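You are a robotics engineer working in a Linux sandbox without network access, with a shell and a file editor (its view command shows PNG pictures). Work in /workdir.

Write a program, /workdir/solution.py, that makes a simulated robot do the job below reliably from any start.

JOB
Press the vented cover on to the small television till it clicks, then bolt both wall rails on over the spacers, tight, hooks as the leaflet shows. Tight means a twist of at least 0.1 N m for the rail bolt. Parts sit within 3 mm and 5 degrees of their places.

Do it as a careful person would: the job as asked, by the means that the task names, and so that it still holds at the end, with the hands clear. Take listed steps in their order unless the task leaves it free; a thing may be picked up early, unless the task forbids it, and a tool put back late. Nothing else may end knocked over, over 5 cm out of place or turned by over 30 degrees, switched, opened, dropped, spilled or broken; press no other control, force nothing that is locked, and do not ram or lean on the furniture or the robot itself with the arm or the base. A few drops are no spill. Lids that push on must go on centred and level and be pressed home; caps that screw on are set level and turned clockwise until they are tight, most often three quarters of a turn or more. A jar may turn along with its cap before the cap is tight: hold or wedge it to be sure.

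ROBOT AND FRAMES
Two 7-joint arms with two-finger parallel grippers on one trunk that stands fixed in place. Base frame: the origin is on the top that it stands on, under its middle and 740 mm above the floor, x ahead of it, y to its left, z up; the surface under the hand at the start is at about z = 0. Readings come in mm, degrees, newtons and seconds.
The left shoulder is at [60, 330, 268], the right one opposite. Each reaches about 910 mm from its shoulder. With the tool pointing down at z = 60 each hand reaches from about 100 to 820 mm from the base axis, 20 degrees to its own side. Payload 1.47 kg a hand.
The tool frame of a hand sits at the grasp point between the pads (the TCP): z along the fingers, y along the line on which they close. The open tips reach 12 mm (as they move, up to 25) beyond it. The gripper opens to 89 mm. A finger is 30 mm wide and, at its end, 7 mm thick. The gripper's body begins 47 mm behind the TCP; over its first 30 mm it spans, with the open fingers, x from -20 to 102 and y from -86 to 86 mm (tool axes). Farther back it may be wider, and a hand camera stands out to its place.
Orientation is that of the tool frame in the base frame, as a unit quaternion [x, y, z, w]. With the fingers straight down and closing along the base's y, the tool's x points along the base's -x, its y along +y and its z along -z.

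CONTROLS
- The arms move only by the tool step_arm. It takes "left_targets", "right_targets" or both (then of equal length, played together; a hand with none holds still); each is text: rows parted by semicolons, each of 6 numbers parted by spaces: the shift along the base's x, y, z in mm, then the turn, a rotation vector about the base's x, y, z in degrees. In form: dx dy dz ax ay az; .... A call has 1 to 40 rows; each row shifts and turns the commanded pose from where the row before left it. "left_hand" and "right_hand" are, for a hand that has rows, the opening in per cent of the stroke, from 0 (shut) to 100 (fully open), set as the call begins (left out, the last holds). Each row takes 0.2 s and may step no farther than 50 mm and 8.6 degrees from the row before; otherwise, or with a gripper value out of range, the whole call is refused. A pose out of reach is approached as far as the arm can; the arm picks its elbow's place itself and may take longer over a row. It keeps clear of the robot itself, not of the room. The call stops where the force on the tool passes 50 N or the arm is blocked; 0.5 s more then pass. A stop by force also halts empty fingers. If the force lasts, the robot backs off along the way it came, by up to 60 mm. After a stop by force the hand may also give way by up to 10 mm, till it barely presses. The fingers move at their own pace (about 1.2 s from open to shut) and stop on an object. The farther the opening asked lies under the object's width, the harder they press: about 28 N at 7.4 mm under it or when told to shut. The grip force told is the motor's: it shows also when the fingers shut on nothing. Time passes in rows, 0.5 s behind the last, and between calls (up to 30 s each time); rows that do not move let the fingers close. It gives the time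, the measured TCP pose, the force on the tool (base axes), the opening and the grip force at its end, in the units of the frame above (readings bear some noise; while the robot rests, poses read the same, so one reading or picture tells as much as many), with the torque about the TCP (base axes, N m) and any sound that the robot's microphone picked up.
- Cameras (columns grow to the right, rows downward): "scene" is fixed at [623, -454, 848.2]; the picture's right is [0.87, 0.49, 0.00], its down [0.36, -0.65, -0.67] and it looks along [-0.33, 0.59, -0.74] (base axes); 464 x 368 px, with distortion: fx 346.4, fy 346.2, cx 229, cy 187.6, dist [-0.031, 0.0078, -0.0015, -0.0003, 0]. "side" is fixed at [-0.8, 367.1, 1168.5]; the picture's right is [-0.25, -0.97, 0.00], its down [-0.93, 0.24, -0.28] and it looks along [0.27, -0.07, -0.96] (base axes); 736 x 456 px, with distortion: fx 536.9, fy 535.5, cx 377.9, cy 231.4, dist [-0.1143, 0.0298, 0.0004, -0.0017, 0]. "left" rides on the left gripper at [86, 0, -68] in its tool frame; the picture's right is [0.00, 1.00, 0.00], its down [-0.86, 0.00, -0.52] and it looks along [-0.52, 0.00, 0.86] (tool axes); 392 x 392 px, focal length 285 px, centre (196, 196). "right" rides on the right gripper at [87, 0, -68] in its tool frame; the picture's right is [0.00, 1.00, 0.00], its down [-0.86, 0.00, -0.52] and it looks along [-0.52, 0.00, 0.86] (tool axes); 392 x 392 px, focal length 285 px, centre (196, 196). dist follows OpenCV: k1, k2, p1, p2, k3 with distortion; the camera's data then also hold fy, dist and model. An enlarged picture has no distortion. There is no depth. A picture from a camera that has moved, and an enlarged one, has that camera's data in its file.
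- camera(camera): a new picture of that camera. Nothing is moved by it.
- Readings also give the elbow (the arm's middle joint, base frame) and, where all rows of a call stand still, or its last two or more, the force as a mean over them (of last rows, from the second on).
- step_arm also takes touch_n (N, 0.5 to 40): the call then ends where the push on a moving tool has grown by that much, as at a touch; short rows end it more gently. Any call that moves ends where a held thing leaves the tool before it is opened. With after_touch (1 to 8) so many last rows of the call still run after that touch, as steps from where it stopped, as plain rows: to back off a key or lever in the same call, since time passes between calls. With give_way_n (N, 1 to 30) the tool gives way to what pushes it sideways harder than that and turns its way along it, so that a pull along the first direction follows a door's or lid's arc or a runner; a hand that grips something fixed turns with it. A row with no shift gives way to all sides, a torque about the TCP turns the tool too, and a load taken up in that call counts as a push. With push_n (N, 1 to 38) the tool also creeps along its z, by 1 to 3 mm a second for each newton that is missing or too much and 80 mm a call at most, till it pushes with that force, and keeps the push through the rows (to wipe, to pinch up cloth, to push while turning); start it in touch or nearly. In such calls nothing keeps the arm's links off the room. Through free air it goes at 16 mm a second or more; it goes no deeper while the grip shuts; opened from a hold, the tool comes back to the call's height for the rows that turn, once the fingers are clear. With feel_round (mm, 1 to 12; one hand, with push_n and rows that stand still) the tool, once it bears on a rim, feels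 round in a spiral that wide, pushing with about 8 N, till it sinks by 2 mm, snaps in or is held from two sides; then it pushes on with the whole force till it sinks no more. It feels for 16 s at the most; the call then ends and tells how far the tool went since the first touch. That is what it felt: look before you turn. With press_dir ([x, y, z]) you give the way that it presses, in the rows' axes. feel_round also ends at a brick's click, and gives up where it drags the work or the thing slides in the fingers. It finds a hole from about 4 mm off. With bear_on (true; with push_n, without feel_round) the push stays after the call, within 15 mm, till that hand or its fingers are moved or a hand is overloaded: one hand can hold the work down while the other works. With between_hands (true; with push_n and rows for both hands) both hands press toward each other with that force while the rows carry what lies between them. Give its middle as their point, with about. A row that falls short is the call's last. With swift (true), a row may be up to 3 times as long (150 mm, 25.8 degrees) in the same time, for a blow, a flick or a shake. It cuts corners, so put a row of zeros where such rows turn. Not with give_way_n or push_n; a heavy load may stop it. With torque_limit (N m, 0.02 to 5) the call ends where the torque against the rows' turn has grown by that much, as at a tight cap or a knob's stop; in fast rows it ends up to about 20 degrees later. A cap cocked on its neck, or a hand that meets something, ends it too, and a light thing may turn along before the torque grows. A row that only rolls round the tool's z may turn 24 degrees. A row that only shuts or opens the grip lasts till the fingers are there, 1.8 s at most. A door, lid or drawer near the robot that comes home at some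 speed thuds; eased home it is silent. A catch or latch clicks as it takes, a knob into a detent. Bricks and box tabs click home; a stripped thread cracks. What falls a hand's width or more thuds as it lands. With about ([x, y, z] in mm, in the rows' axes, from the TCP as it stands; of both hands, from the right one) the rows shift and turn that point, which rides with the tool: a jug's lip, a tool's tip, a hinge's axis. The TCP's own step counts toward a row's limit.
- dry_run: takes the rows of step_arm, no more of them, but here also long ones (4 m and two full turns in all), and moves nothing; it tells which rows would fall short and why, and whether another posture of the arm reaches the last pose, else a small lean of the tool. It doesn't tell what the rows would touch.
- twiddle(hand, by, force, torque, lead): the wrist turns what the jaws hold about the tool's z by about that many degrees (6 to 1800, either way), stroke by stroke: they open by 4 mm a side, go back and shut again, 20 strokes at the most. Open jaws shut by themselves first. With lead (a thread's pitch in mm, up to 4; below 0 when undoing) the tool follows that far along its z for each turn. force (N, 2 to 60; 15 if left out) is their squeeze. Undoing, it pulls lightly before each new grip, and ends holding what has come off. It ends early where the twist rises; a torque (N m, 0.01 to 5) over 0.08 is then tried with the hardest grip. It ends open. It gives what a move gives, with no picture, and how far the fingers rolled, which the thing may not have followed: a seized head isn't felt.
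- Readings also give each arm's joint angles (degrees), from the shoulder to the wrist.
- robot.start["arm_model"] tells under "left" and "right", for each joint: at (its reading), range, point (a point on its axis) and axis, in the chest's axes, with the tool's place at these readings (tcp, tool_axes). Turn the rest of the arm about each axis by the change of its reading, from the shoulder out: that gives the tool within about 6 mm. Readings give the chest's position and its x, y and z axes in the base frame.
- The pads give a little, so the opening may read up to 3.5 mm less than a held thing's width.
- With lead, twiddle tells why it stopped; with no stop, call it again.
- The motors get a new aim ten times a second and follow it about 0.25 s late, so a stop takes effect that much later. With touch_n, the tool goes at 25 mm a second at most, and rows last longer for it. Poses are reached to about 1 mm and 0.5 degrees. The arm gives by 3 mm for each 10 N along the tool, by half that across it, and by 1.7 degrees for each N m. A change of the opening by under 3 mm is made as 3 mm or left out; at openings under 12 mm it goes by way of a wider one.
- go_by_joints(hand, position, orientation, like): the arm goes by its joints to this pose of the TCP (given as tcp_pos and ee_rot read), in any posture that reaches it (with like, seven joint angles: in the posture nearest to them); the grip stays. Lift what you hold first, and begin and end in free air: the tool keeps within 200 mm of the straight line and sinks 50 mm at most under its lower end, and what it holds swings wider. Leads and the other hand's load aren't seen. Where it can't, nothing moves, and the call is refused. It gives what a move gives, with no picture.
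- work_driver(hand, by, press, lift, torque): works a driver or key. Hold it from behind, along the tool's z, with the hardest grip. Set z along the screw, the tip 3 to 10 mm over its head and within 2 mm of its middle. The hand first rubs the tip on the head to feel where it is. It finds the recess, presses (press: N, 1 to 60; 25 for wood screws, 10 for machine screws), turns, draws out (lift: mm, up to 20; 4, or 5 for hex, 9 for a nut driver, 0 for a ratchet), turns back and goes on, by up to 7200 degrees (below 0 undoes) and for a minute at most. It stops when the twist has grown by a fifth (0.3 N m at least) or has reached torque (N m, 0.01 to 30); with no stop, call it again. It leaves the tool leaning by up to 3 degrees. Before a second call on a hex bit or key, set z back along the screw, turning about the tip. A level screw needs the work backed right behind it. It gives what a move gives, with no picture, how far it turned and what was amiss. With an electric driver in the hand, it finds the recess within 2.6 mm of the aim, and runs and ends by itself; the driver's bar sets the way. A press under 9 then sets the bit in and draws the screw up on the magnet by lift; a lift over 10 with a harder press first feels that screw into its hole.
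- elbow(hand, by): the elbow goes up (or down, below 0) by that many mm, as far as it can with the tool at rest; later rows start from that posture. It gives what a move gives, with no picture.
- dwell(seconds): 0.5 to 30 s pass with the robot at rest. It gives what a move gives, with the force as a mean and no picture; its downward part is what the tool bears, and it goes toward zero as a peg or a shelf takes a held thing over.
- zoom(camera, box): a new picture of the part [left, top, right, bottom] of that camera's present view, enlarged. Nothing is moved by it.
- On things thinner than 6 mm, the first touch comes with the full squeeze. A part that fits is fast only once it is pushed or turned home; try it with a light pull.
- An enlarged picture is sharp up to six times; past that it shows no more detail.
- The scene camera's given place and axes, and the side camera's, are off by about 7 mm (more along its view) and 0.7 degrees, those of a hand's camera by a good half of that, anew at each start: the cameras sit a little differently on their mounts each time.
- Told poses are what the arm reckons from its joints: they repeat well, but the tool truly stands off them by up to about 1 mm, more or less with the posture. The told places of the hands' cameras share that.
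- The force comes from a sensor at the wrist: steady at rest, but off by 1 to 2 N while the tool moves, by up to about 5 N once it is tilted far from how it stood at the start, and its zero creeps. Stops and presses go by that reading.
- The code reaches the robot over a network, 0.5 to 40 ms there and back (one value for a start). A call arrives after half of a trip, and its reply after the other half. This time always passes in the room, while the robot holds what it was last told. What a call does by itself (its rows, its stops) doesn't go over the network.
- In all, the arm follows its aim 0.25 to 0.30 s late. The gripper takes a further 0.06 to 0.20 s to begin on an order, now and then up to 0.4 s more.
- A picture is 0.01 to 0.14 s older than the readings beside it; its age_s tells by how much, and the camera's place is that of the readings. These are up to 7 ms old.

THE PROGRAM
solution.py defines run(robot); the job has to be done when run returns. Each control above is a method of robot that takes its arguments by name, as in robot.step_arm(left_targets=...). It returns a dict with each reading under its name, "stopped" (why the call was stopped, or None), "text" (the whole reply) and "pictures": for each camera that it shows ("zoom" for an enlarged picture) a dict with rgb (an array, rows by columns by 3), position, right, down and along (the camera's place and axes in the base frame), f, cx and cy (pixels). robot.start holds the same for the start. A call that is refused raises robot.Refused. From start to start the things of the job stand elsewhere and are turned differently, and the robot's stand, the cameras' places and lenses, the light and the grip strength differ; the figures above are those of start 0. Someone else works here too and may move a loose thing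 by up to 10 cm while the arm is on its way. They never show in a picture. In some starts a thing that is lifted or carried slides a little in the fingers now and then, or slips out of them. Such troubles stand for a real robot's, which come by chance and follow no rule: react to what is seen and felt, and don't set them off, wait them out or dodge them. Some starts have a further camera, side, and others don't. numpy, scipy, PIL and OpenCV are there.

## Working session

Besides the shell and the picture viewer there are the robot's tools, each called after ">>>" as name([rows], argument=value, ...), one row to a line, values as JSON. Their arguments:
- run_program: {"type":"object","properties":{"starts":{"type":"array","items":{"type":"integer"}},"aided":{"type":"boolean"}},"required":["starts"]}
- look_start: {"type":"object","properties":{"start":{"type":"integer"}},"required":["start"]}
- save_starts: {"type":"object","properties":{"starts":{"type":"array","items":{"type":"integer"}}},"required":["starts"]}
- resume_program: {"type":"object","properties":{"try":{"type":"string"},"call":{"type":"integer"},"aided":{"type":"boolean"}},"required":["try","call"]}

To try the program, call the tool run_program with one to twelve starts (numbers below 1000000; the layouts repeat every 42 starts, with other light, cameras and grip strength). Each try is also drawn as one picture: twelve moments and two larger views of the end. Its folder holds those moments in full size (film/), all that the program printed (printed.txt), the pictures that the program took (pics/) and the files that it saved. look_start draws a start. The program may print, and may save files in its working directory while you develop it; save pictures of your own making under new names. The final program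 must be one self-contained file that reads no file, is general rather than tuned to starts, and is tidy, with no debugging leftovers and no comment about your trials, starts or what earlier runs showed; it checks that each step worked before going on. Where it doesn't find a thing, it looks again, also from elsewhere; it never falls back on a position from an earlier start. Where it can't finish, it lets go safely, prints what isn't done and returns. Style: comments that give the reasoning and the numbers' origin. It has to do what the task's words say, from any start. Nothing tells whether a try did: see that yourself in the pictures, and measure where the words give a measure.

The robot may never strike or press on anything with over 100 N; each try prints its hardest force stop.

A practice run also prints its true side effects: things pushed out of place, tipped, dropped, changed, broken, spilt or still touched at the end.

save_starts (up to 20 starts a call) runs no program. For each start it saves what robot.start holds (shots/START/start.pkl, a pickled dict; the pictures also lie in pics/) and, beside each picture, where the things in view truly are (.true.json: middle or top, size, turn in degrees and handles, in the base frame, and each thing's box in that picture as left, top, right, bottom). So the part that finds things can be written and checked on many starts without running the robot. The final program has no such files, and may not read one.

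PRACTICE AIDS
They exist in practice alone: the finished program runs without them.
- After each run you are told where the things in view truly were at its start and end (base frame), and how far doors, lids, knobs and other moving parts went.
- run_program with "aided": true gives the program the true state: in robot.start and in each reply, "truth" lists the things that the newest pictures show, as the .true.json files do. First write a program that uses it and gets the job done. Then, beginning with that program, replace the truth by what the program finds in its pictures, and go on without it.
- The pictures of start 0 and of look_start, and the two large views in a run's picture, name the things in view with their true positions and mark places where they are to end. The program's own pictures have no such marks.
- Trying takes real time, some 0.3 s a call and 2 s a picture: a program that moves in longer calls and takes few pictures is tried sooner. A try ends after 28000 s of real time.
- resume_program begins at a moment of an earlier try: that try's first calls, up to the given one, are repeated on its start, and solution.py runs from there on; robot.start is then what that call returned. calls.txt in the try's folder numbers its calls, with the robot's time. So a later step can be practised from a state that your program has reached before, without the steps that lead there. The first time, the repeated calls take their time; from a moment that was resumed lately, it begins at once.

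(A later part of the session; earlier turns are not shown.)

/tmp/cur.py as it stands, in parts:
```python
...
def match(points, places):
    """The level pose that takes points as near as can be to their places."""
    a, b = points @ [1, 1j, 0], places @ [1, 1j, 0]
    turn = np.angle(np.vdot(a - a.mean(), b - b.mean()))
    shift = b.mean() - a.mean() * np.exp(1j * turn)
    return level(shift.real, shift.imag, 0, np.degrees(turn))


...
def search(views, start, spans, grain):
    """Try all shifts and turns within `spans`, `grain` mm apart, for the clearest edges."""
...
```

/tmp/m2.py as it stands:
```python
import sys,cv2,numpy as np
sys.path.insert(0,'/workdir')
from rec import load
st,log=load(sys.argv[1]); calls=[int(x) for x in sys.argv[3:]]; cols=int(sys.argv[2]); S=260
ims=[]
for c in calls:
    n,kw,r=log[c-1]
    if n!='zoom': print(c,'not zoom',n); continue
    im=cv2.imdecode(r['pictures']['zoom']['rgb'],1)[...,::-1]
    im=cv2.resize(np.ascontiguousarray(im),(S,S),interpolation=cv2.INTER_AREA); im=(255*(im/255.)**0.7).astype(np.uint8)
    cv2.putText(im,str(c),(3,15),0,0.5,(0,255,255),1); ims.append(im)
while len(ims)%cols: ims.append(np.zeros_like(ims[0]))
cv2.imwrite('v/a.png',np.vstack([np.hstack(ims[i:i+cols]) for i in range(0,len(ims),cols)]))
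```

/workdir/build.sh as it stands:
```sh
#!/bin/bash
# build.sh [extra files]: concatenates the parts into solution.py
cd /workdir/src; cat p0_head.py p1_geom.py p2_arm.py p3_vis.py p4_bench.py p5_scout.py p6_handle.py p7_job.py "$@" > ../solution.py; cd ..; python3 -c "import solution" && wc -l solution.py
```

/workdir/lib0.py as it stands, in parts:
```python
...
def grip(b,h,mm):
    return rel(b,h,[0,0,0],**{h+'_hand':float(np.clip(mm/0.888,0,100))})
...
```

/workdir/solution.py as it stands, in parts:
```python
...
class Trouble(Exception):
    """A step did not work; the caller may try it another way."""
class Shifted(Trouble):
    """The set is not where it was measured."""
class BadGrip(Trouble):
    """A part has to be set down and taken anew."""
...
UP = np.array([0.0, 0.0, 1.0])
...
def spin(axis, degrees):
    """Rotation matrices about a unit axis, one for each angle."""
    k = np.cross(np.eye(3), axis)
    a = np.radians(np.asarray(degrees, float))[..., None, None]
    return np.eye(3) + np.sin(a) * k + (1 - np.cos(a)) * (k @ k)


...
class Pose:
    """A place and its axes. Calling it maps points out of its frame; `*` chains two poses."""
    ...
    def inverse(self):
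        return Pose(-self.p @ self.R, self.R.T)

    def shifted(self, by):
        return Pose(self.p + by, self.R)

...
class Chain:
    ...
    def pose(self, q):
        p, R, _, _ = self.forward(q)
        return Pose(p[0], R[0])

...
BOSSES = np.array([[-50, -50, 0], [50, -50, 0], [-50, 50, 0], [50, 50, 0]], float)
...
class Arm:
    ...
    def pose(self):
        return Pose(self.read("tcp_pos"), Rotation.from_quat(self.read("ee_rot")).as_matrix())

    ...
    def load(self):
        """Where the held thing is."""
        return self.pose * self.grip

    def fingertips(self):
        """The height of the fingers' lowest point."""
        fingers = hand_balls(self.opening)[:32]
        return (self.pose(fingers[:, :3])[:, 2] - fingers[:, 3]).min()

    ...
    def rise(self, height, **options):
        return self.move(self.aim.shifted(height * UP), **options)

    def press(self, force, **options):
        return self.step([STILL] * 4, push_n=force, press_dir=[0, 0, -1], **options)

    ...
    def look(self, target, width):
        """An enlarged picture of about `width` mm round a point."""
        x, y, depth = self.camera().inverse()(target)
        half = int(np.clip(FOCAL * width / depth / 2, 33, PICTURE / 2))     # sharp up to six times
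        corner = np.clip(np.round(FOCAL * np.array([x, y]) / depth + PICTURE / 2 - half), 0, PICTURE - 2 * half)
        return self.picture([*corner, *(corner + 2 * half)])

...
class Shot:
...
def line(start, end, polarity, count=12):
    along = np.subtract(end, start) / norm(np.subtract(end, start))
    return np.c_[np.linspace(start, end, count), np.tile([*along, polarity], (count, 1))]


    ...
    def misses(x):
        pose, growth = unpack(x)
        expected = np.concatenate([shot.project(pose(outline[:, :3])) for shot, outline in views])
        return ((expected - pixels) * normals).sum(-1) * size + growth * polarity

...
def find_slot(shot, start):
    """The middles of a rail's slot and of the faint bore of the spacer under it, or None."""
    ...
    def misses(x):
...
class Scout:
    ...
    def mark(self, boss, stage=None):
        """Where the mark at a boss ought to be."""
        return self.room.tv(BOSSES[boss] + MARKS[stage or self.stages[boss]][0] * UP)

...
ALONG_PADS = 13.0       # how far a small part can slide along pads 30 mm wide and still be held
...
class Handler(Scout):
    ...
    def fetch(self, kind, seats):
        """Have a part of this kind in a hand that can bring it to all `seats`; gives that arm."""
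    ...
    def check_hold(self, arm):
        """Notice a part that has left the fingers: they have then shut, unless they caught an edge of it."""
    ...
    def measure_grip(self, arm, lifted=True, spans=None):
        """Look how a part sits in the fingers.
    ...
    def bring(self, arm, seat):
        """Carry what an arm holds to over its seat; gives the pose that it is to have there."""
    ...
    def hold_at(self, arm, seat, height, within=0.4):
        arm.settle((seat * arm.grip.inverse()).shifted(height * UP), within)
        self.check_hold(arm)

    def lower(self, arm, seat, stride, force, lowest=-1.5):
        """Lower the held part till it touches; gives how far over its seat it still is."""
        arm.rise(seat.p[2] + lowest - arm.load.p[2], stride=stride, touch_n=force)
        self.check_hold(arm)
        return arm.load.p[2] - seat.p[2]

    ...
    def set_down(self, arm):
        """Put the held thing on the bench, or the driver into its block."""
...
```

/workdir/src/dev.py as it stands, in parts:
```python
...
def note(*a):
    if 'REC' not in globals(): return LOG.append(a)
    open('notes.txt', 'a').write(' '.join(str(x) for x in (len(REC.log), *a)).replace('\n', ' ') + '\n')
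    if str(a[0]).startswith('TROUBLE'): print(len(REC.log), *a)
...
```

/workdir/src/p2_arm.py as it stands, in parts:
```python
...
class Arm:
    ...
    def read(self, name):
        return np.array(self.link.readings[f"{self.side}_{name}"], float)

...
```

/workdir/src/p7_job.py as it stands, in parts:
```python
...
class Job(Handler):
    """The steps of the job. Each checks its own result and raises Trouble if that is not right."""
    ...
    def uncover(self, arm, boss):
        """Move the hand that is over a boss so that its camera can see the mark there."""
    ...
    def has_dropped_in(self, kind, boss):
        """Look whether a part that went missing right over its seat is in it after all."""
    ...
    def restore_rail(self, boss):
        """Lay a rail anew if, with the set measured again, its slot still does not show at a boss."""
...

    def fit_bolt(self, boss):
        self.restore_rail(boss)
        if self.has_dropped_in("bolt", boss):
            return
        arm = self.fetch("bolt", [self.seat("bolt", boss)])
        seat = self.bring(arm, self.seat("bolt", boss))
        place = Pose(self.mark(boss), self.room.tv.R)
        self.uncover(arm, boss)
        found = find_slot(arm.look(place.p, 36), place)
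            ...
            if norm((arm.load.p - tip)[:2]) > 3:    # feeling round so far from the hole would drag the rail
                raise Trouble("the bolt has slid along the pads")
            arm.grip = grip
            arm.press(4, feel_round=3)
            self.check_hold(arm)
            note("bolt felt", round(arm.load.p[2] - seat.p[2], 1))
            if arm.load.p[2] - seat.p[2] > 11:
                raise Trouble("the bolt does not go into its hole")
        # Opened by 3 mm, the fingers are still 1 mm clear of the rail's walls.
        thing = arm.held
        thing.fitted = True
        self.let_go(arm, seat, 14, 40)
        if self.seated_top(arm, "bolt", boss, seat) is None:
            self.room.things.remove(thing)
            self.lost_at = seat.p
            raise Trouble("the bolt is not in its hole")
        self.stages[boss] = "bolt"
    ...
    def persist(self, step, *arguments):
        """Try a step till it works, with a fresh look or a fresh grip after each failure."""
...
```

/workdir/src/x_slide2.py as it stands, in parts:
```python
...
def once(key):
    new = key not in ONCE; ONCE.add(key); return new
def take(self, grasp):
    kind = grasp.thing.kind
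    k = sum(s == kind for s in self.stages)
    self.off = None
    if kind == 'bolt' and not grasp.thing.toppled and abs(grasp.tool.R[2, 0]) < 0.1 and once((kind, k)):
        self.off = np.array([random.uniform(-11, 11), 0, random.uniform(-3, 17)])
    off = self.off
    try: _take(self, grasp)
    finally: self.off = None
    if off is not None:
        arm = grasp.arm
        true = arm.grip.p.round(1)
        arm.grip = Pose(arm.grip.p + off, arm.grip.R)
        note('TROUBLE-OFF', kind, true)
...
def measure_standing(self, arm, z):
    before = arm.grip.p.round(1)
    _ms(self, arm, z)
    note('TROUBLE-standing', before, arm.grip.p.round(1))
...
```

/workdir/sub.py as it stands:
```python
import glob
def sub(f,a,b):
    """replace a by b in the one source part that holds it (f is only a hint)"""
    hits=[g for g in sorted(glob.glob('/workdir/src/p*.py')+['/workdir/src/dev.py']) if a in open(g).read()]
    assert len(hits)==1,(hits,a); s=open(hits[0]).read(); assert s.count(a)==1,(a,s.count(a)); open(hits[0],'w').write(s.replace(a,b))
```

View /workdir/v/a.png

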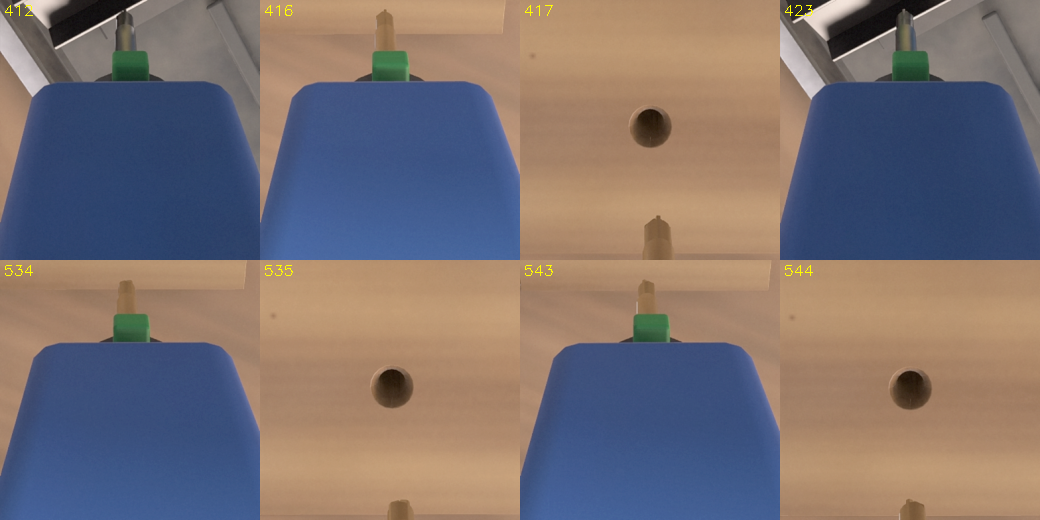

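```bash
cd /workdir && cat > /tmp/t5.py <<'E'
import glob,re,sys
n=0;runs=0
for f in sorted(glob.glob('runs/0[2-6]*/notes.txt')):
    if re.search('runs/068_start437',f): continue
    L=open(f).read().split('\n'); runs+=1
    for i,l in enumerate(L):
        m=re.match(r'(\d+) in hand driver 1 \[(.*)\] (\S+) (\S+)',l)
        if m:
            n+=1
            p=[float(x) for x in m.group(2).split()]
            if abs(p[2])>2.0 or float(m.group(4))<0.5:
                nxt=[re.sub(r'\s+',' ',x)[:75] for x in L[max(0,i-1):i+9] if re.search('drive |home|TROUBLE|peek',x)][:4]
                print(f[5:17],l[:50],'|',' ; '.join(x.split(' ',1)[1] for x in nxt)[:230])
print(n,runs)
E
python3 /tmp/t5.py | tail -40; grep -h "TROUBLE \(tighten\|put_driver\|empty\)" runs/0[3-6]*/notes.txt | cut -d' ' -f3,5- | sort | uniq -c | sort -rn | head; grep -l "TROUBLE \(tighten\|put_driver\|empty\)" runs/0[3-6]*/notes.txt
```

```text
028_start132 425 in hand driver 1 [ 0.   0.  -2.6] 0.0 1.0 | drive 0.0 2.6 [ 0.3 -0.4] [ 0.01 -0.02 0.1 ] ['heard: click', 'stopped: ; peek driver off(tool) [0.1 0.5 1.5] tilt 1 0.1 yaw 0 ; home 1.8433418269295885
029_start149 609 in hand driver 1 [-0. -0. -5.] 0.0 1.0 | peek driver off(tool) [ 1.7 -0. -0.4] tilt 1 0.6 yaw 1 ; peek driver off(tool) [0.9 0.3 0.2] tilt 0 0.3 yaw 0 ; drive 0.0 3.3 [0.9 1.9] [ 0. -0.09 0.09] ['heard: click', 'stopped: the ; peek driver off(tool) [ 1. -0.2 0. ] tilt 0 
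030_start193 406 in hand driver 1 [-0.   0.  -2.9] 0.0 1.0 | peek driver off(tool) [ 0.9 -0.1 -0.8] tilt 0 0.2 yaw 0 ; peek driver off(tool) [1.2 0.5 0.6] tilt 0 0.3 yaw 0 ; drive 0.0 2.3 [-0.2 -0. ] [ 0.05 -0.14 0.09] ['heard: click', 'stopped: ; peek driver off(tool) [ 1.2 -0.4 0.1] tilt 
031_start199 425 in hand driver 1 [-0.   0.  -2.2] 0.0 1.0 | peek driver off(tool) [ 0.7 -0.5 0. ] tilt 0 0.2 yaw 0 ; peek driver off(tool) [0.9 0.5 0.2] tilt 3 3.1 yaw 0 ; drive 3.0 2.8 [-1.4 0.1] [-0.01 -0.05 0.09] ['heard: click', 'stopped:  ; peek driver off(tool) [ 0.9 0.4 -0.1] tilt 4
032_start212 493 in hand driver 1 [ 0. -0. -3.] 0.0 1.0 | peek driver off(tool) [1.4 0.7 0.4] tilt 0 0.1 yaw -1 ; peek driver off(tool) [ 1.1 0.6 -0.3] tilt 0 0.1 yaw 0 ; drive 0.0 3.8 [-1.1 1. ] [ 0.04 -0.01 0.03] ['heard: click', 'stopped:  ; peek driver off(tool) [ 1.7 1. -1.1] tilt 0
035_start253 377 in hand driver 1 [-0.   0.  -3.4] 0.0 1.0 | peek driver off(tool) [ 1.1 -0.1 0. ] tilt 0 0.1 yaw -1 ; peek driver off(tool) [ 0.8 -0.3 -0.4] tilt 1 0.1 yaw -1 ; peek driver off(tool) [ 0.4 -0.3 0.3] tilt 0 0.2 yaw 0 ; drive 0.0 -0.1 [-0.2 2.5] [ 0. -0.08 0.09] ['heard: clic
035_start253 379 in hand driver 1 [-0.  -0.  -4.5] 0.0 1.0 | peek driver off(tool) [ 0.8 -0.3 -0.4] tilt 1 0.1 yaw -1 ; peek driver off(tool) [ 0.4 -0.3 0.3] tilt 0 0.2 yaw 0 ; drive 0.0 -0.1 [-0.2 2.5] [ 0. -0.08 0.09] ['heard: click', 'stopped: t ; peek driver off(tool) [ 0.6 -0.1 0.3] ti
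035_start253 385 in hand driver 1 [-0.   0.  -2.9] 0.0 1.0 | drive 0.0 -0.1 [-0.2 2.5] [ 0. -0.08 0.09] ['heard: click', 'stopped: t ; peek driver off(tool) [ 0.6 -0.1 0.3] tilt 1 1.1 yaw 0 ; peek driver off(tool) [0.7 0.2 0. ] tilt 0 0.1 yaw 0 ; drive 0.0 3.0 [0.1 2.2] [-0.05 -0.06 0.1 ] [
035_start256 369 in hand driver 1 [ 0.  -0.  -5.4] 0.0 1.0 | peek driver off(tool) [ 1.1 -0.9 -0.1] tilt 0 0.4 yaw 0 ; peek driver off(tool) [ 0.5 0.2 -0.7] tilt 0 0.0 yaw 0 ; drive 0.0 3.6 [-0.1 0.9] [-0.06 -0.1 0.1 ] ['heard: click', 'stopped: t ; peek driver off(tool) [ 1.6 0. -0.4] tilt
035_start256 378 in hand driver 1 [ 0.  0. -4.] 0.0 1.0 | peek driver off(tool) [ 1.6 0. -0.4] tilt 1 0.5 yaw 0 ; peek driver off(tool) [ 1.1 -0.4 0.2] tilt 3 2.9 yaw 0 ; drive 3.0 3.1 [1.5 2.1] [-0.09 -0.07 0.09] ['heard: click', 'stopped: t ; peek driver off(tool) [ 1.7 -0.3 -0.3] tilt
035_start256 388 in hand driver 1 [ 0.   0.  -3.3] 0.0 1.0 | peek driver off(tool) [ 1.7 -0.3 -0.3] tilt 3 3.7 yaw 0 ; peek driver off(tool) [ 1.2 -0.7 0.4] tilt 0 0.1 yaw 0 ; home 0.614733121221775
035_start258 433 in hand driver 1 [-0.  -0.  -2.5] 0.0 1.0 | peek driver off(tool) [ 1.1 0.1 -0.2] tilt 0 0.2 yaw 0 ; peek driver off(tool) [1.2 0.3 0.6] tilt 0 0.2 yaw 0 ; drive 0.0 2.7 [ 0.7 -0.4] [ 0.13 -0.12 0.11] ['heard: click', 'stopped: ; peek driver off(tool) [ 1.3 0.3 -0.1] tilt 0
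035_start258 468 in hand driver 1 [ 0.   0.  -5.5] 0.0 1.0 | peek driver off(tool) [ 0.9 0.4 -0.1] tilt 0 0.6 yaw 0 ; peek driver off(tool) [ 1.5 -0.2 -0.5] tilt 0 0.2 yaw 0 ; home -0.9862546455022141
036_start275 491 in hand driver 1 [ 0.  -0.  -5.4] 0.0 1.0 | peek driver off(tool) [1.3 0.7 0.1] tilt 0 0.1 yaw 0 ; peek driver off(tool) [0.5 0.4 0.2] tilt 0 0.1 yaw -1 ; home 0.7734929077581967
037_start279 470 in hand driver 1 [-0.   0.  -6.3] 0.0 1.0 | peek driver off(tool) [ 2.5 -0.1 -0.1] tilt 0 0.2 yaw 0 ; peek driver off(tool) [ 3.1 0. -0.9] tilt 0 0.1 yaw 0 ; drive 0.0 3.7 [-0.7 -2.2] [-0.05 0.01 0.08] ['heard: click', 'stopped:  ; peek driver off(tool) [ 2.5 0.1 -0.6] tilt
037_start279 486 in hand driver 1 [ 0.   0.  -4.8] 0.0 1.0 | peek driver off(tool) [ 2.5 0.1 -0.2] tilt 1 0.8 yaw 0 ; peek driver off(tool) [ 2.7 -0.1 -2. ] tilt 0 0.1 yaw 0 ; drive 0.0 4.4 [ 1.1 -1.9] [-0.05 0.02 0.08] ['heard: click', 'stopped:  ; peek driver off(tool) [ 3. -0.4 -1.4] til
037_start280 359 in hand driver 1 [ 0.  -0.  -4.6] 0.0 1.0 | peek driver off(tool) [ 1.7 0.1 -0. ] tilt 0 0.1 yaw 0 ; peek driver off(tool) [ 1.7 -0.2 0.8] tilt 0 0.1 yaw 0 ; drive 0.0 3.3 [-1.6 -2. ] [ 0.08 -0.09 0.05] ['heard: click', 'stopped: ; peek driver off(tool) [ 2.2 0.2 -0.3] tilt
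037_start287 355 in hand driver 1 [0.  0.  3.2] 0.0 1.0 | drive 0.0 3.1 [ 2.5 -0.2] [-0.04 -0.07 0.09] ['heard: click', 'stopped: ; peek driver off(tool) [1.5 0.2 3.4] tilt 2 1.1 yaw 1 ; peek driver off(tool) [ 1. -0.2 3.3] tilt 2 0.0 yaw 0 ; drive 0.0 0.0 [ 2.8 -0.9] [ 0. -0.01 0.1 ] ['
038_start293 424 in hand driver 1 [ 0.   0.  -2.3] 0.0 1.0 | peek driver off(tool) [-0.2 -0.3 -0.3] tilt 1 0.2 yaw 0 ; peek driver off(tool) [ 0.3 0.2 -0.7] tilt 0 0.2 yaw 0 ; home -0.3737021071206925
044_start311 512 in hand driver 1 [ 0.   0.  -3.1] 0.0 1.0 | peek driver off(tool) [ 0.2 -0.1 -0. ] tilt 0 0.2 yaw 0 ; peek driver off(tool) [-1. 0.1 0.8] tilt 0 0.2 yaw 0 ; drive 0.0 2.2 [ 0.7 -0.5] [0.05 0.04 0.1 ] ['heard: click', 'stopped: t ; peek driver off(tool) [-0.4 0.4 0.8] tilt 1
044_start317 594 in hand driver 1 [-0.  -0.  -5.5] 0.0 1.0 | peek driver off(tool) [ 0. -1.1 -0.7] tilt 0 0.3 yaw 0 ; peek driver off(tool) [ 0.7 -1.4 0.5] tilt 0 0.3 yaw 0 ; home 0.257999071066223
044_start318 500 in hand driver 1 [-0.  -0.  -5.7] 0.0 1.0 | peek driver off(tool) [ 0.6 0.5 -0.4] tilt 0 0.3 yaw 0 ; peek driver off(tool) [ 0.7 0.6 -0. ] tilt 0 0.1 yaw 0 ; drive 0.0 3.3 [-0.6 0.4] [-0.04 -0.07 0.1 ] ['heard: click', 'stopped:  ; peek driver off(tool) [ 0.4 0.2 -0.2] tilt
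051_start334 494 in hand driver 1 [-0.   0.  -2.9] 0.0 1.0 | drive 0.0 3.6 [-1.3 -0. ] [-0.01 -0.14 0.11] ['heard: click', 'stopped: ; drive 0.0 3.5 [-0.8 -0.6] [ 0.01 -0.13 0.13] ['heard: click', 'stopped:
051_start335 427 in hand driver 1 [ 0.  -0.  -2.3] 0.0 1.0 | drive 0.0 0.2 [-0.1 -1.2] [-0.04 0.01 0.09] ['heard: click', 'stopped:  ; home 0.25928252296563414
053_start349 385 in hand driver 1 [-0.   0.  -3.8] 0.0 1.0 | drive 0.0 1.9 [0.3 0.2] [-0.03 0. 0.08] ['heard: click', 'stopped: the  ; drive 0.0 2.2 [0.8 0.5] [-0.07 -0.08 0.09] ['heard: click', 'stopped: t
053_start352 628 in hand driver 1 [ 0.   0.  -4.3] 0.0 1.0 | drive 0.0 3.5 [0.7 0.1] [0. 0.02 0.14] ['heard: click', 'stopped: the t ; home 1.219157523462087
053_start354 392 in hand driver 1 [-0.  0. -6.] 0.0 1.0 | drive 0.0 4.0 [ 1.6 -0.4] [ 0.08 -0.05 0.11] ['heard: click', 'stopped: ; drive 0.0 4.2 [1.6 0.4] [ 0.06 -0.07 0.1 ] ['heard: click', 'stopped: t
053_start357 407 in hand driver 1 [ 0.   0.  -3.4] 0.0 1.0 | drive 0.0 -0.0 [-0.9 -0.8] [ 0. -0.03 0.1 ] ['heard: click', 'stopped:  ; drive 0.0 3.4 [-0.7 -0.2] [ 0.06 -0.09 0.1 ] ['heard: click', 'stopped:
053_start357 432 in hand driver 1 [-0.   0.  -3.6] 0.0 1.0 | drive 3.0 3.2 [-0.7 0.6] [ 0.06 -0.05 0.1 ] ['heard: click', 'stopped:  ; home 0.042399950476635695
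054_start359 463 in hand driver 1 [ 0.  0. -3.] 0.0 1.0 | drive 0.0 -1.4 [ 0.5 -1.2] [-0.09 -0.06 0.07] ['heard: click', 'stopped ; drive 0.0 1.7 [ 1.1 -1.5] [-0.09 -0.04 0.11] ['heard: click', 'stopped:
054_start361 415 in hand driver 1 [ 0.  -0.  -3.9] 0.0 1.0 | drive 0.0 3.5 [ 0.9 -0.9] [0.1 0.04 0.09] ['heard: click', 'stopped: th ; home 0.03765186347189342
054_start363 388 in hand driver 1 [-0.  0. -5.] 0.0 1.0 | drive 0.0 4.1 [ 0.7 -0.9] [ 0.1 -0.06 0.11] ['heard: click', 'stopped:  ; drive 0.0 4.1 [ 1.5 -0.6] [ 0.06 -0.05 0.11] ['heard: click', 'stopped:
054_start363 405 in hand driver 1 [-0.   0.  -5.7] 0.0 1.0 | home -1.01753718203571
054_start364 413 in hand driver 1 [-0.   0.  -4.4] 0.0 1.0 | home -0.2568963392072021
054_start365 383 in hand driver 1 [-0.   0.  -2.7] 0.0 1.0 | drive 0.0 3.5 [-0.1 -0.3] [ 0.09 -0.09 0.08] ['heard: click', 'stopped: ; drive 0.0 3.6 [ 0. -0.3] [ 0.03 -0.1 0.1 ] ['heard: click', 'stopped: t
057_start373 409 in hand driver 1 [ 0.   0.  -3.7] 0.0 1.0 | home 5.343467561487444
057_start384 437 in hand driver 1 [-0.  -0.  -3.1] 0.0 1.0 | home 0.2818717056395883
057_start388 380 in hand driver 1 [ 0.  -0.  -6.7] 0.0 1.0 | drive 0.0 4.1 [-0.7 0.4] [ 0.18 -0.09 0.11] ['heard: click', 'stopped:  ; drive 0.0 4.3 [-0.7 0.6] [ 0.13 -0.03 0.1 ] ['heard: click', 'stopped: 
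066_start431 644 in hand driver 1 [ 0.   0.  -5.8] 0.0 1.0 | drive 0.0 3.1 [0.7 1. ] [0.03 0.03 0.09] ['heard: click', 'stopped: the ; drive 3.0 3.2 [0.6 1.3] [-0.05 0.06 0.09] ['heard: click', 'stopped: th
1679 210
     15 tighten the bolt was not driven home
      8 tighten the driver is not where it was
      1 tighten the driver has been moved
runs/030_start181/notes.txt
runs/031_start197/notes.txt
runs/037_start287/notes.txt
runs/068_start437/notes.txt
```

```bash
cd /workdir && python3 - <<'E'
s=open('src/p7_job.py').read()
a=s.index("    def fit_bolt(self, boss):"); b=s.index("        # Opened by 3 mm, the fingers are still")
new='''    def insert_bolt(self, arm, seat, over_slot):
        """Lower a bolt through its slot; gives how far over its seat it has stopped."""
        self.hold_at(arm, over_slot, 21)
        height = self.lower(arm, seat, 1, 2.5, lowest=4)    # its thread is a hard stop: let it fall the rest
        note("bolt touch", round(height, 1))
        if 11 < height < 16:    # the spacer stops it at 15, the rail's floor at 17
            self.hold_at(arm, seat, height + 0.5, within=0.3)
            height = self.lower(arm, seat, 1, 2.5, lowest=4)
            note("bolt touch 2", round(height, 1))
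        return height

    def gauge_bolt(self, arm, floor):
        """Stand a bolt on the rail's floor to find out for sure how it sits in the fingers."""
        arm.rise(max(1, floor.p[2] + 14 - arm.load.p[2]), stride=3)     # clear even if it has slid by 10
        self.hold_at(arm, floor, 14)
        self.lower(arm, floor, 1, 2.5, lowest=-30)
        self.measure_standing(arm, floor.p[2])
        if arm.fingertips() - floor.p[2] < 10:      # they would land on the rail with it barely in the bore
            raise BadGrip("the bolt has slid too far up the fingers")
        arm.rise(6, stride=2)

    def fit_bolt(self, boss):
        self.restore_rail(boss)
        if self.has_dropped_in("bolt", boss):
            return
        arm = self.fetch("bolt", [self.seat("bolt", boss)])
        seat = self.bring(arm, self.seat("bolt", boss))
        place = Pose(self.mark(boss), self.room.tv.R)
        self.uncover(arm, boss)
        found = find_slot(arm.look(place.p, 36), place)
        if not found:
            self.misses[boss] += 1
            raise Shifted("the slot for the bolt is not where it was")
        slot, bore = found
        seat = seat.shifted(bore - place.p)
        # The slot is only 1 mm wider than the bolt: go in at its middle and draw the rail into line.
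        over_slot = seat.shifted(0.7 * ((slot - bore) @ place.R[:, 1]) * place.R[:, 1])
        if not arm.sure or (height := self.insert_bolt(arm, seat, over_slot)) > 6.5:
            # The floor is whole from 6 to 30 mm inward of the hole.
            self.gauge_bolt(arm, over_slot.shifted(17 * UP - 18 * np.sign(BOSSES[boss, 0]) * place.R[:, 0]))
            height = self.insert_bolt(arm, seat, over_slot)
        if height > 11:     # under that it is in the bore and only the fingers have landed: it drops once let go
            if not arm.sure:    # feeling round far from the hole would drag the rail
                raise BadGrip("the bolt cannot be made out in the fingers")
            arm.press(4, feel_round=3)
            self.check_hold(arm)
            note("bolt felt", round(arm.load.p[2] - seat.p[2], 1))
            if arm.load.p[2] - seat.p[2] > 11:
                raise BadGrip("the bolt does not go into its hole")
'''
open('src/p7_job.py','w').write(s[:a]+new+s[b:])
E
cat > /tmp/e.py <<'E'
from sub import sub
sub('', '''        arm.sure = not lifted or arm.sure and agreement > 0.5 and not slid
''', '''        arm.sure = agreement > 0.5 and (not lifted or arm.sure and not slid)
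''')
sub('', '''        spans = spans or ([0, 0.5, 10, 0, 8, 0] if lifted else [2.5, 0.5, 0, 0, 0, 0])
        if kind == "driver":            # one edge tells one thing
            spans = [0, 0, 14, 0, 0, 0] if lifted else [3, 0, 0, 0, 0, 0]
''', '''        if kind == "driver":            # one edge tells one thing
            spans = spans or ([0, 0, 14, 0, 0, 0] if lifted else [3, 0, 0, 0, 0, 0])
        else:
            spans = spans or ([0, 0.5, 10, 0, 8, 0] if lifted else [2.5, 0.5, 0, 0, 0, 0])
''')
sub('', '''        """Measure a small part's grip anew, now that it has come to stand on something at height z."""
        arm.grip = arm.pose.inverse() * Pose([*arm.load.p[:2], z], arm.load.R)
        self.measure_grip(arm, lifted=False, spans=[ALONG_PADS, 0.5, 0, 0, 8, 0])
''', '''        """Measure how far a part has slid along the pads and rocked, now that it stands at height z."""
        arm.grip = arm.pose.inverse() * Pose([*arm.load.p[:2], z], arm.load.R)
        slide = [ALONG_PADS, 0.5] if arm.held.small else [0, 0]     # the driver only rocks
        self.measure_grip(arm, lifted=False, spans=[*slide, 0, 0, 8, 0])
''')
sub('', '''        if arm.load.p[2] - home.p[2] > 6:
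            raise Trouble("the driver does not go into its block")
''', '''        if arm.load.p[2] - home.p[2] > 6:
            if arm.load.p[2] > mouth[2] - 10:   # it stands beside the hole, so the next try can aim better
                self.measure_standing(arm, mouth[2])
            raise Trouble("the driver does not go into its block")
''')
sub('', '''        for arm in self.arms:
            with suppress(Exception):
                if arm.held:
                    self.set_down(arm)
            with suppress(Trouble):
''', '''        with suppress(Exception):
            self.persist(self.empty_hands)
        for arm in self.arms:
            with suppress(Trouble):
''')
E
PYTHONPATH=/workdir python3 /tmp/e.py
python3 - <<'E'
s=open('/workdir/src/x_slide2.py').read()
s=s.replace("""        self.off = np.array([random.uniform(-11, 11), 0, random.uniform(-3, 17)])
""","""        up = random.uniform(4, 13)
        self.off = np.array([-0.83 * up, 0, up]) if k % 2 == 0 else np.array([random.uniform(-11, 11), 0, random.uniform(-3, 17)])
""")
s+='''
_empty = Job.empty_hands
def empty_hands(self):
    for arm in self.arms:
        if arm.held and arm.held.kind == 'driver' and once('rock'):
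            a = random.choice([-1, 1]) * random.uniform(2.5, 4); pad = Pose([0, 0, 12])
            note('TROUBLE-ROCK', round(a, 1), arm.grip.p.round(1))
            arm.grip = pad * Pose([0, 0, 0], spin(np.array([0, 1.0, 0]), a)) * pad.inverse() * arm.grip
    _empty(self)
Job.empty_hands = empty_hands
'''
open('/workdir/src/x_slide2.py','w').write(s)
E
./build.sh dev.py x_slide2.py
```

```text
2401 solution.py
```

>>> run_program(starts=[437,438,440,441])

```text
start 437: the program ran to its end; ended at 660 s after 467 calls; force stops 0; side effects: none; picture: runs/069_start437/film.png
truly, at the start (base frame, mm): rail spacer middle [333.0, 323.0, 7.0], turned 65.0 degrees; rail spacer middle [420.0, 531.0, 7.0], turned -70.0 degrees; rail spacer middle [471.0, 397.0, 7.0], turned 126.0 degrees; rail spacer middle [245.0, 328.0, 7.0], turned 41.0 degrees; short wall rail middle [279.0, -228.0, 13.0], turned -87.0 degrees; short wall rail middle [287.0, -300.0, 13.0], turned 94.0 degrees; vented cover middle [171.0, 480.0, 19.0], turned 175.0 degrees; rail bolt middle [537.0, -345.0, 13.0], turned 171.0 degrees; rail bolt middle [405.0, -433.0, 13.0], turned -37.0 degrees; rail bolt middle [111.0, -73.0, 13.0], turned 143.0 degrees; rail bolt middle [191.0, -424.0, 13.0], turned -173.0 degrees; electric cross screwdriver middle [551.0, -241.0, 159.0], turned -65.0 degrees; way bar (green end pushed in: it drives in; red: o middle [547.0, -243.0, 108.0], slid to 5.0 (shut -5.0, open 5.0); electric cross screwdriver shaft middle [552.0, -241.0, 55.0], turned to 0.0 degrees (shut 0.0, open 360.0); tool block middle [552.0, -241.0, 35.0], turned -65.0 degrees; small television middle [357.0, 60.0, 33.0], turned -90.0 degrees
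truly, at the end (base frame, mm): rail spacer middle [401.0, 9.0, 62.0], turned 66.0 degrees; rail spacer middle [401.0, 110.0, 62.0], turned -129.0 degrees; rail spacer middle [300.0, 9.0, 62.0], turned 81.0 degrees; rail spacer middle [300.0, 109.0, 62.0], turned -34.0 degrees; short wall rail middle [351.0, 109.0, 82.0], turned -90.0 degrees; short wall rail middle [350.0, 9.0, 82.0], turned -90.0 degrees; vented cover middle [350.0, 60.0, 56.0], turned -90.0 degrees; rail bolt middle [400.0, 10.0, 62.0], turned -155.0 degrees; rail bolt middle [300.0, 10.0, 62.0], turned -19.0 degrees; rail bolt middle [400.0, 110.0, 62.0], turned 152.0 degrees; rail bolt middle [300.0, 110.0, 62.0], turned 130.0 degrees; job card middle [-20.0, 882.0, 208.0], turned 0.0 degrees
truly, parts that move: way bar (green end pushed in: it drives in; red: o slides from -5 (shut) to 5 (open) mm: 5 at the start, 5 to 5 on the way, 5 at the end; electric cross screwdriver shaft turns from 0 (shut) to 360 (open) degrees: 0 at the start, -8101.4 to 0 on the way, -8101.4 at the end
70 TROUBLE fit_cover () the cover slipped out of the fingers
261 TROUBLE-OFF bolt [ 6.1  0.  35.5]
272 TROUBLE-standing [-0.1  0.  43. ] [ 6.1  0.1 34.7]
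272 TROUBLE fit_bolt (0,) the bolt has slid too far up the fingers
323 TROUBLE-OFF bolt [10.1  0.2 41.9]
331 TROUBLE-standing [ 9.7  0.1 42.3] [ 9.9  0.1 41.9]
386 TROUBLE-OFF bolt [-2.6  0.1 43.3]
394 TROUBLE-standing [-1.6  0.  42. ] [-1.9  0.  42.2]
454 TROUBLE-ROCK -2.7 [  0.5   0.  180.7]
Done: the cover is on and both rails are bolted tight.
calls 467 cpu 41

start 438: the program ran to its end; ended at 692 s after 448 calls; force stops 0; side effects: none; picture: runs/069_start438/film.png
truly, at the start (base frame, mm): rail spacer middle [480.0, 278.0, 7.0], turned -81.0 degrees; rail spacer middle [153.0, -14.0, 7.0], turned 104.0 degrees; rail spacer middle [483.0, 343.0, 7.0], turned 88.0 degrees; rail spacer middle [469.0, 232.0, 7.0], turned -82.0 degrees; short wall rail middle [118.0, -546.0, 13.0], turned 56.0 degrees; short wall rail middle [154.0, -161.0, 13.0], turned -161.0 degrees; vented cover middle [269.0, 366.0, 19.0], turned 105.0 degrees; rail bolt middle [431.0, -384.0, 13.0], turned -116.0 degrees; rail bolt middle [413.0, -450.0, 13.0], turned 142.0 degrees; rail bolt middle [337.0, -400.0, 13.0], turned 44.0 degrees; rail bolt middle [538.0, -532.0, 13.0], turned 34.0 degrees; leaflet middle [631.0, -90.0, 133.0], turned -90.0 degrees; small television middle [357.0, -90.0, 33.0], turned -90.0 degrees; electric cross screwdriver middle [550.0, -442.0, 159.0], turned -94.0 degrees; cross screwdriver middle [551.0, 241.0, 15.0], turned -76.0 degrees; way bar (green end pushed in: it drives in; red: o middle [546.0, -442.0, 108.0], slid to 5.0 (shut -5.0, open 5.0)
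truly, at the end (base frame, mm): rail spacer middle [401.0, -140.0, 62.0], turned -127.0 degrees; rail spacer middle [400.0, -41.0, 62.0], turned 134.0 degrees; rail spacer middle [301.0, -140.0, 62.0], turned 14.0 degrees; rail spacer middle [300.0, -40.0, 62.0], turned -82.0 degrees; short wall rail middle [351.0, -140.0, 82.0], turned -90.0 degrees; short wall rail middle [350.0, -40.0, 82.0], turned -90.0 degrees; vented cover middle [350.0, -90.0, 56.0], turned -90.0 degrees; rail bolt middle [300.0, -40.0, 62.0], turned -95.0 degrees; rail bolt middle [400.0, -40.0, 62.0], turned -66.0 degrees
truly, parts that move: way bar (green end pushed in: it drives in; red: o slides from -5 (shut) to 5 (open) mm: 5 at the start, 5 to 5 on the way, 5 at the end; electric cross screwdriver shaft turns from 0 (shut) to 360 (open) degrees: 0 at the start, -11502.5 to 0 on the way, -11502.5 at the end
240 TROUBLE-OFF bolt [ 3.6  0.  38.5]
255 TROUBLE-standing [-0.5  0.  43.5] [ 3.6 -0.  38.4]
273 TROUBLE-OFF bolt [-6.6 -0.  31.4]
284 TROUBLE-standing [-2.9 -0.2 40.7] [-7.2 -0.1 31.5]
284 TROUBLE fit_bolt (1,) the bolt has slid too far up the fingers
324 TROUBLE-OFF bolt [ 5.9 -0.  35.6]
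339 TROUBLE-standing [-0.4 -0.  43.2] [ 5.8 -0.  35.5]
362 TROUBLE-OFF bolt [ 9.1 -0.  31. ]
417 TROUBLE tighten (3,) the bolt was not driven home
427 TROUBLE-ROCK 2.9 [ -0.   -0.  180.6]
436 TROUBLE-standing [  8.3  -0.  175.4] [ -2.6   0.  179.9]
436 TROUBLE empty_hands () the driver does not go into its block
Done: the cover is on and both rails are bolted tight.
calls 448 cpu 37

start 440: the program ran to its end; ended at 629 s after 446 calls; force stops 0; side effects: none; picture: runs/069_start440/film.png
truly, at the start (base frame, mm): rail spacer middle [422.0, 323.0, 7.0], turned 77.0 degrees; rail spacer middle [461.0, 321.0, 7.0], turned -116.0 degrees; rail spacer middle [362.0, 410.0, 7.0], turned -100.0 degrees; rail spacer middle [493.0, 454.0, 7.0], turned 75.0 degrees; short wall rail middle [349.0, -290.0, 13.0], turned -91.0 degrees; short wall rail middle [325.0, -355.0, 13.0], turned 82.0 degrees; vented cover middle [216.0, 385.0, 19.0], turned -91.0 degrees; rail bolt middle [178.0, -469.0, 13.0], turned -62.0 degrees; rail bolt middle [344.0, -478.0, 13.0], turned 73.0 degrees; small television middle [357.0, 10.0, 33.0], turned -90.0 degrees; leaflet middle [631.0, 10.0, 133.0], turned -90.0 degrees; cross screwdriver middle [586.0, 392.0, 15.0], turned -66.0 degrees
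truly, at the end (base frame, mm): rail spacer middle [401.0, -40.0, 62.0], turned -5.0 degrees; rail spacer middle [300.0, -41.0, 62.0], turned 155.0 degrees; rail spacer middle [401.0, 60.0, 62.0], turned -160.0 degrees; rail spacer middle [300.0, 60.0, 62.0], turned 0.0 degrees; short wall rail middle [350.0, 59.0, 82.0], turned -90.0 degrees; short wall rail middle [349.0, -41.0, 82.0], turned -90.0 degrees; vented cover middle [350.0, 10.0, 56.0], turned -90.0 degrees; coin middle [170.0, 792.0, 209.0], turned -90.0 degrees
truly, parts that move: way bar (green end pushed in: it drives in; red: o slides from -5 (shut) to 5 (open) mm: 5 at the start, 5 to 5 on the way, 5 at the end; electric cross screwdriver shaft turns from 0 (shut) to 360 (open) degrees: -0 at the start, -7942.1 to -0 on the way, -7942.1 at the end
212 TROUBLE fit_rail (2, 3) the rail slipped out of the fingers
285 TROUBLE-OFF bolt [ 5.6  0.  37.5]
301 TROUBLE-standing [ 0.6  0.  43.5] [ 5.4 -0.  37.3]
432 TROUBLE-ROCK -2.7 [  0.   -0.  180.6]
Done: the cover is on and both rails are bolted tight.
calls 446 cpu 45

start 441: the program ran to its end; ended at 710 s after 513 calls; force stops 0; side effects: none; picture: runs/069_start441/film.png
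truly, at the start (base frame, mm): rail spacer middle [367.0, 647.0, 7.0], turned -112.0 degrees; rail spacer middle [356.0, 568.0, 7.0], turned 131.0 degrees; rail spacer middle [350.0, 701.0, 7.0], turned 131.0 degrees; rail spacer middle [251.0, 490.0, 7.0], turned -179.0 degrees; short wall rail middle [148.0, -167.0, 13.0], turned 163.0 degrees; short wall rail middle [432.0, -137.0, 13.0], turned 7.0 degrees; vented cover middle [181.0, 627.0, 19.0], turned 23.0 degrees; rail bolt middle [485.0, -150.0, 13.0], turned 75.0 degrees; rail bolt middle [283.0, -96.0, 13.0], turned 76.0 degrees; rail bolt middle [223.0, -283.0, 13.0], turned 141.0 degrees; rail bolt middle [398.0, -305.0, 13.0], turned -139.0 degrees; electric cross screwdriver middle [607.0, -89.0, 159.0], turned -57.0 degrees; small television middle [357.0, 210.0, 33.0], turned -90.0 degrees; way bar (green end pushed in: it drives in; red: o middle [603.0, -91.0, 108.0], slid to 5.0 (shut -5.0, open 5.0); job card middle [-20.0, 1032.0, 208.0], turned 0.0 degrees; leaflet middle [631.0, 210.0, 133.0], turned -90.0 degrees
truly, at the end (base frame, mm): rail spacer middle [399.0, 160.0, 62.0], turned 87.0 degrees; rail spacer middle [300.0, 260.0, 62.0], turned 143.0 degrees; rail spacer middle [300.0, 160.0, 62.0], turned 87.0 degrees; rail spacer middle [400.0, 260.0, 62.0], turned 147.0 degrees; short wall rail middle [350.0, 260.0, 82.0], turned -90.0 degrees; short wall rail middle [351.0, 160.0, 82.0], turned -90.0 degrees; vented cover middle [350.0, 210.0, 56.0], turned -90.0 degrees; rail bolt middle [400.0, 160.0, 62.0], turned -37.0 degrees; rail bolt middle [400.0, 260.0, 62.0], turned 33.0 degrees; rail bolt middle [300.0, 260.0, 62.0], turned 52.0 degrees; rail bolt middle [300.0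, 160.0, 62.0], turned -130.0 degrees
truly, parts that move: way bar (green end pushed in: it drives in; red: o slides from -5 (shut) to 5 (open) mm: 5 at the start, 5 to 5 on the way, 5 at the end; electric cross screwdriver shaft turns from 0 (shut) to 360 (open) degrees: 0 at the start, -7998.3 to 0 on the way, -7998.3 at the end
183 TROUBLE fit_spacer (2,) the spacer has slid too far up the fingers
226 TROUBLE fit_spacer (3,) the spacer has been moved
327 TROUBLE-OFF bolt [ 4.8  0.2 36.9]
334 TROUBLE-standing [ 2.6  0.2 46.3] [ 2.8  0.2 46.4]
353 TROUBLE-OFF bolt [ 3.8  0.3 34.1]
362 TROUBLE-standing [ 1.9  0.3 34.9] [ 3.4  0.4 34.2]
362 TROUBLE fit_bolt (1,) the bolt has slid too far up the fingers
439 TROUBLE-OFF bolt [-4.   0.2 43.6]
447 TROUBLE-standing [-4.   0.1 43.7] [-4.4  0.2 43.2]
497 TROUBLE-ROCK 2.7 [  0.   -0.  183.8]
Done: the cover is on and both rails are bolted tight.
calls 513 cpu 54
```

```bash
cd /workdir; awk '$1>=358 && $1<=448' runs/069_start438/notes.txt | cut -c1-190 | grep -v "survey\|fallen\|bore\|measure"; python3 /tmp/m2.py runs/069_start438 5 $(awk '$1>=362 && $1<=425 && /in hand bolt|slot|mark 3/ {print $1}' runs/069_start438/notes.txt | uniq | head -10); grep -h "home\|ROCK" runs/069*/notes.txt | cut -c1-80
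```

```text
359 grip bolt right 10.5 [-3.8  7.3 12.4] 0
360 in hand bolt 0 [-0.8 -0.   0. ] 0.0 0.84
362 in hand bolt 1 [ 0.  0. -0.] -0.1 0.79
362 TROUBLE-OFF bolt [ 9.1 -0.  31. ]
365 in hand bolt 1 [0.  0.3 1. ] -0.7 0.64
366   slot 0.8 0.93 [-0.4  0.4]
368 bolt touch 5.4
371   ring 0.6 1.5
371 mark 3 bolt [ 2.8 -0.7]
379 grip driver right 42.0 [-0.4 -0.   0.1] 0
380 in hand driver 0 [-0.4  0.   0. ] 0.0 1.0
382 in hand driver 1 [-0.   0.  -0.1] 0.0 1.0
384 in hand driver 1 [0.  0.  0.2] 0.0 1.0
385   ring 1.0 1.49
385 mark 0 bolt [-0.4  0.4]
387 drive 0.0 3.0 [0.6 0.1] [ 0.06 -0.13  0.12] ['heard: click', 'stopped: the twist has grown']
390 in hand driver 1 [0.  0.  0.4] 0.0 1.0
392 in hand driver 1 [0.  0.  0.3] 0.0 1.0
393   ring 1.0 1.61
393 mark 1 bolt [-0.   0.1]
395 drive 0.0 3.2 [1.1 0. ] [ 0.05 -0.15  0.13] ['heard: click', 'stopped: the twist has grown']
398 in hand driver 1 [0.  0.  0.8] 0.0 1.0
400 in hand driver 1 [0.  0.  0.8] 0.0 1.0
401   ring 1.0 1.87
401 mark 2 bolt [0.1 0.5]
403 drive 0.0 3.2 [1.  0.9] [ 0.12 -0.1   0.11] ['heard: click', 'stopped: the twist has grown']
406 in hand driver 1 [ 0. -0.  1.] 0.0 1.0
408 in hand driver 1 [0. 0. 1.] 0.0 1.0
409   ring 1.0 2.19
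409 mark 3 bolt [-8.5 -5.3]
414 drive 0.0 2.0 [1.  0.9] [ 0.06 -0.11  0.02] ['stopped: the bit has found no recess']
417 in hand driver 1 [ 0.  -0.   1.3] 0.0 1.0
417 TROUBLE tighten (3,) the bolt was not driven home
421 in hand driver 1 [0.  0.  1.2] 0.0 1.0
422   ring 1.0 1.91
422 mark 3 bolt [-0.   0.3]
424 drive 0.0 3.6 [0.4 1.3] [ 0.1  -0.09  0.12] ['heard: click', 'stopped: the twist has grown']
427 in hand driver 1 [0.  0.  1.3] 0.0 1.0
427 TROUBLE-ROCK 2.9 [ -0.   -0.  180.6]
430 in hand driver 1 [0. 0. 5.] 0.0 1.0
431   ring 0.82 0.98
431 hole [ 0.1 -0.3  0. ]
435 home 68.29452401107542
436 in hand driver 0 [0. 0. 0.] -3.9 1.0
436 TROUBLE-standing [  8.3  -0.  175.4] [ -2.6   0.  179.9]
436 TROUBLE empty_hands () the driver does not go into its block
440 in hand driver 1 [ 0.  -0.  -0.2] 0.0 1.0
441   ring 0.78 1.01
441 hole [ 0.  -0.6  0. ]
444 home 0.27962552848086375
454 TROUBLE-ROCK -2.7 [  0.5   0.  180.7]
463 home -3.9272940716402616
417 TROUBLE tighten (3,) the bolt was not driven home
427 TROUBLE-ROCK 2.9 [ -0.   -0.  180.6]
435 home 68.29452401107542
444 home 0.27962552848086375
432 TROUBLE-ROCK -2.7 [  0.   -0.  180.6]
442 home -4.249745175421651
497 TROUBLE-ROCK 2.7 [  0.   -0.  183.8]
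509 home 3.1567603082802975
```

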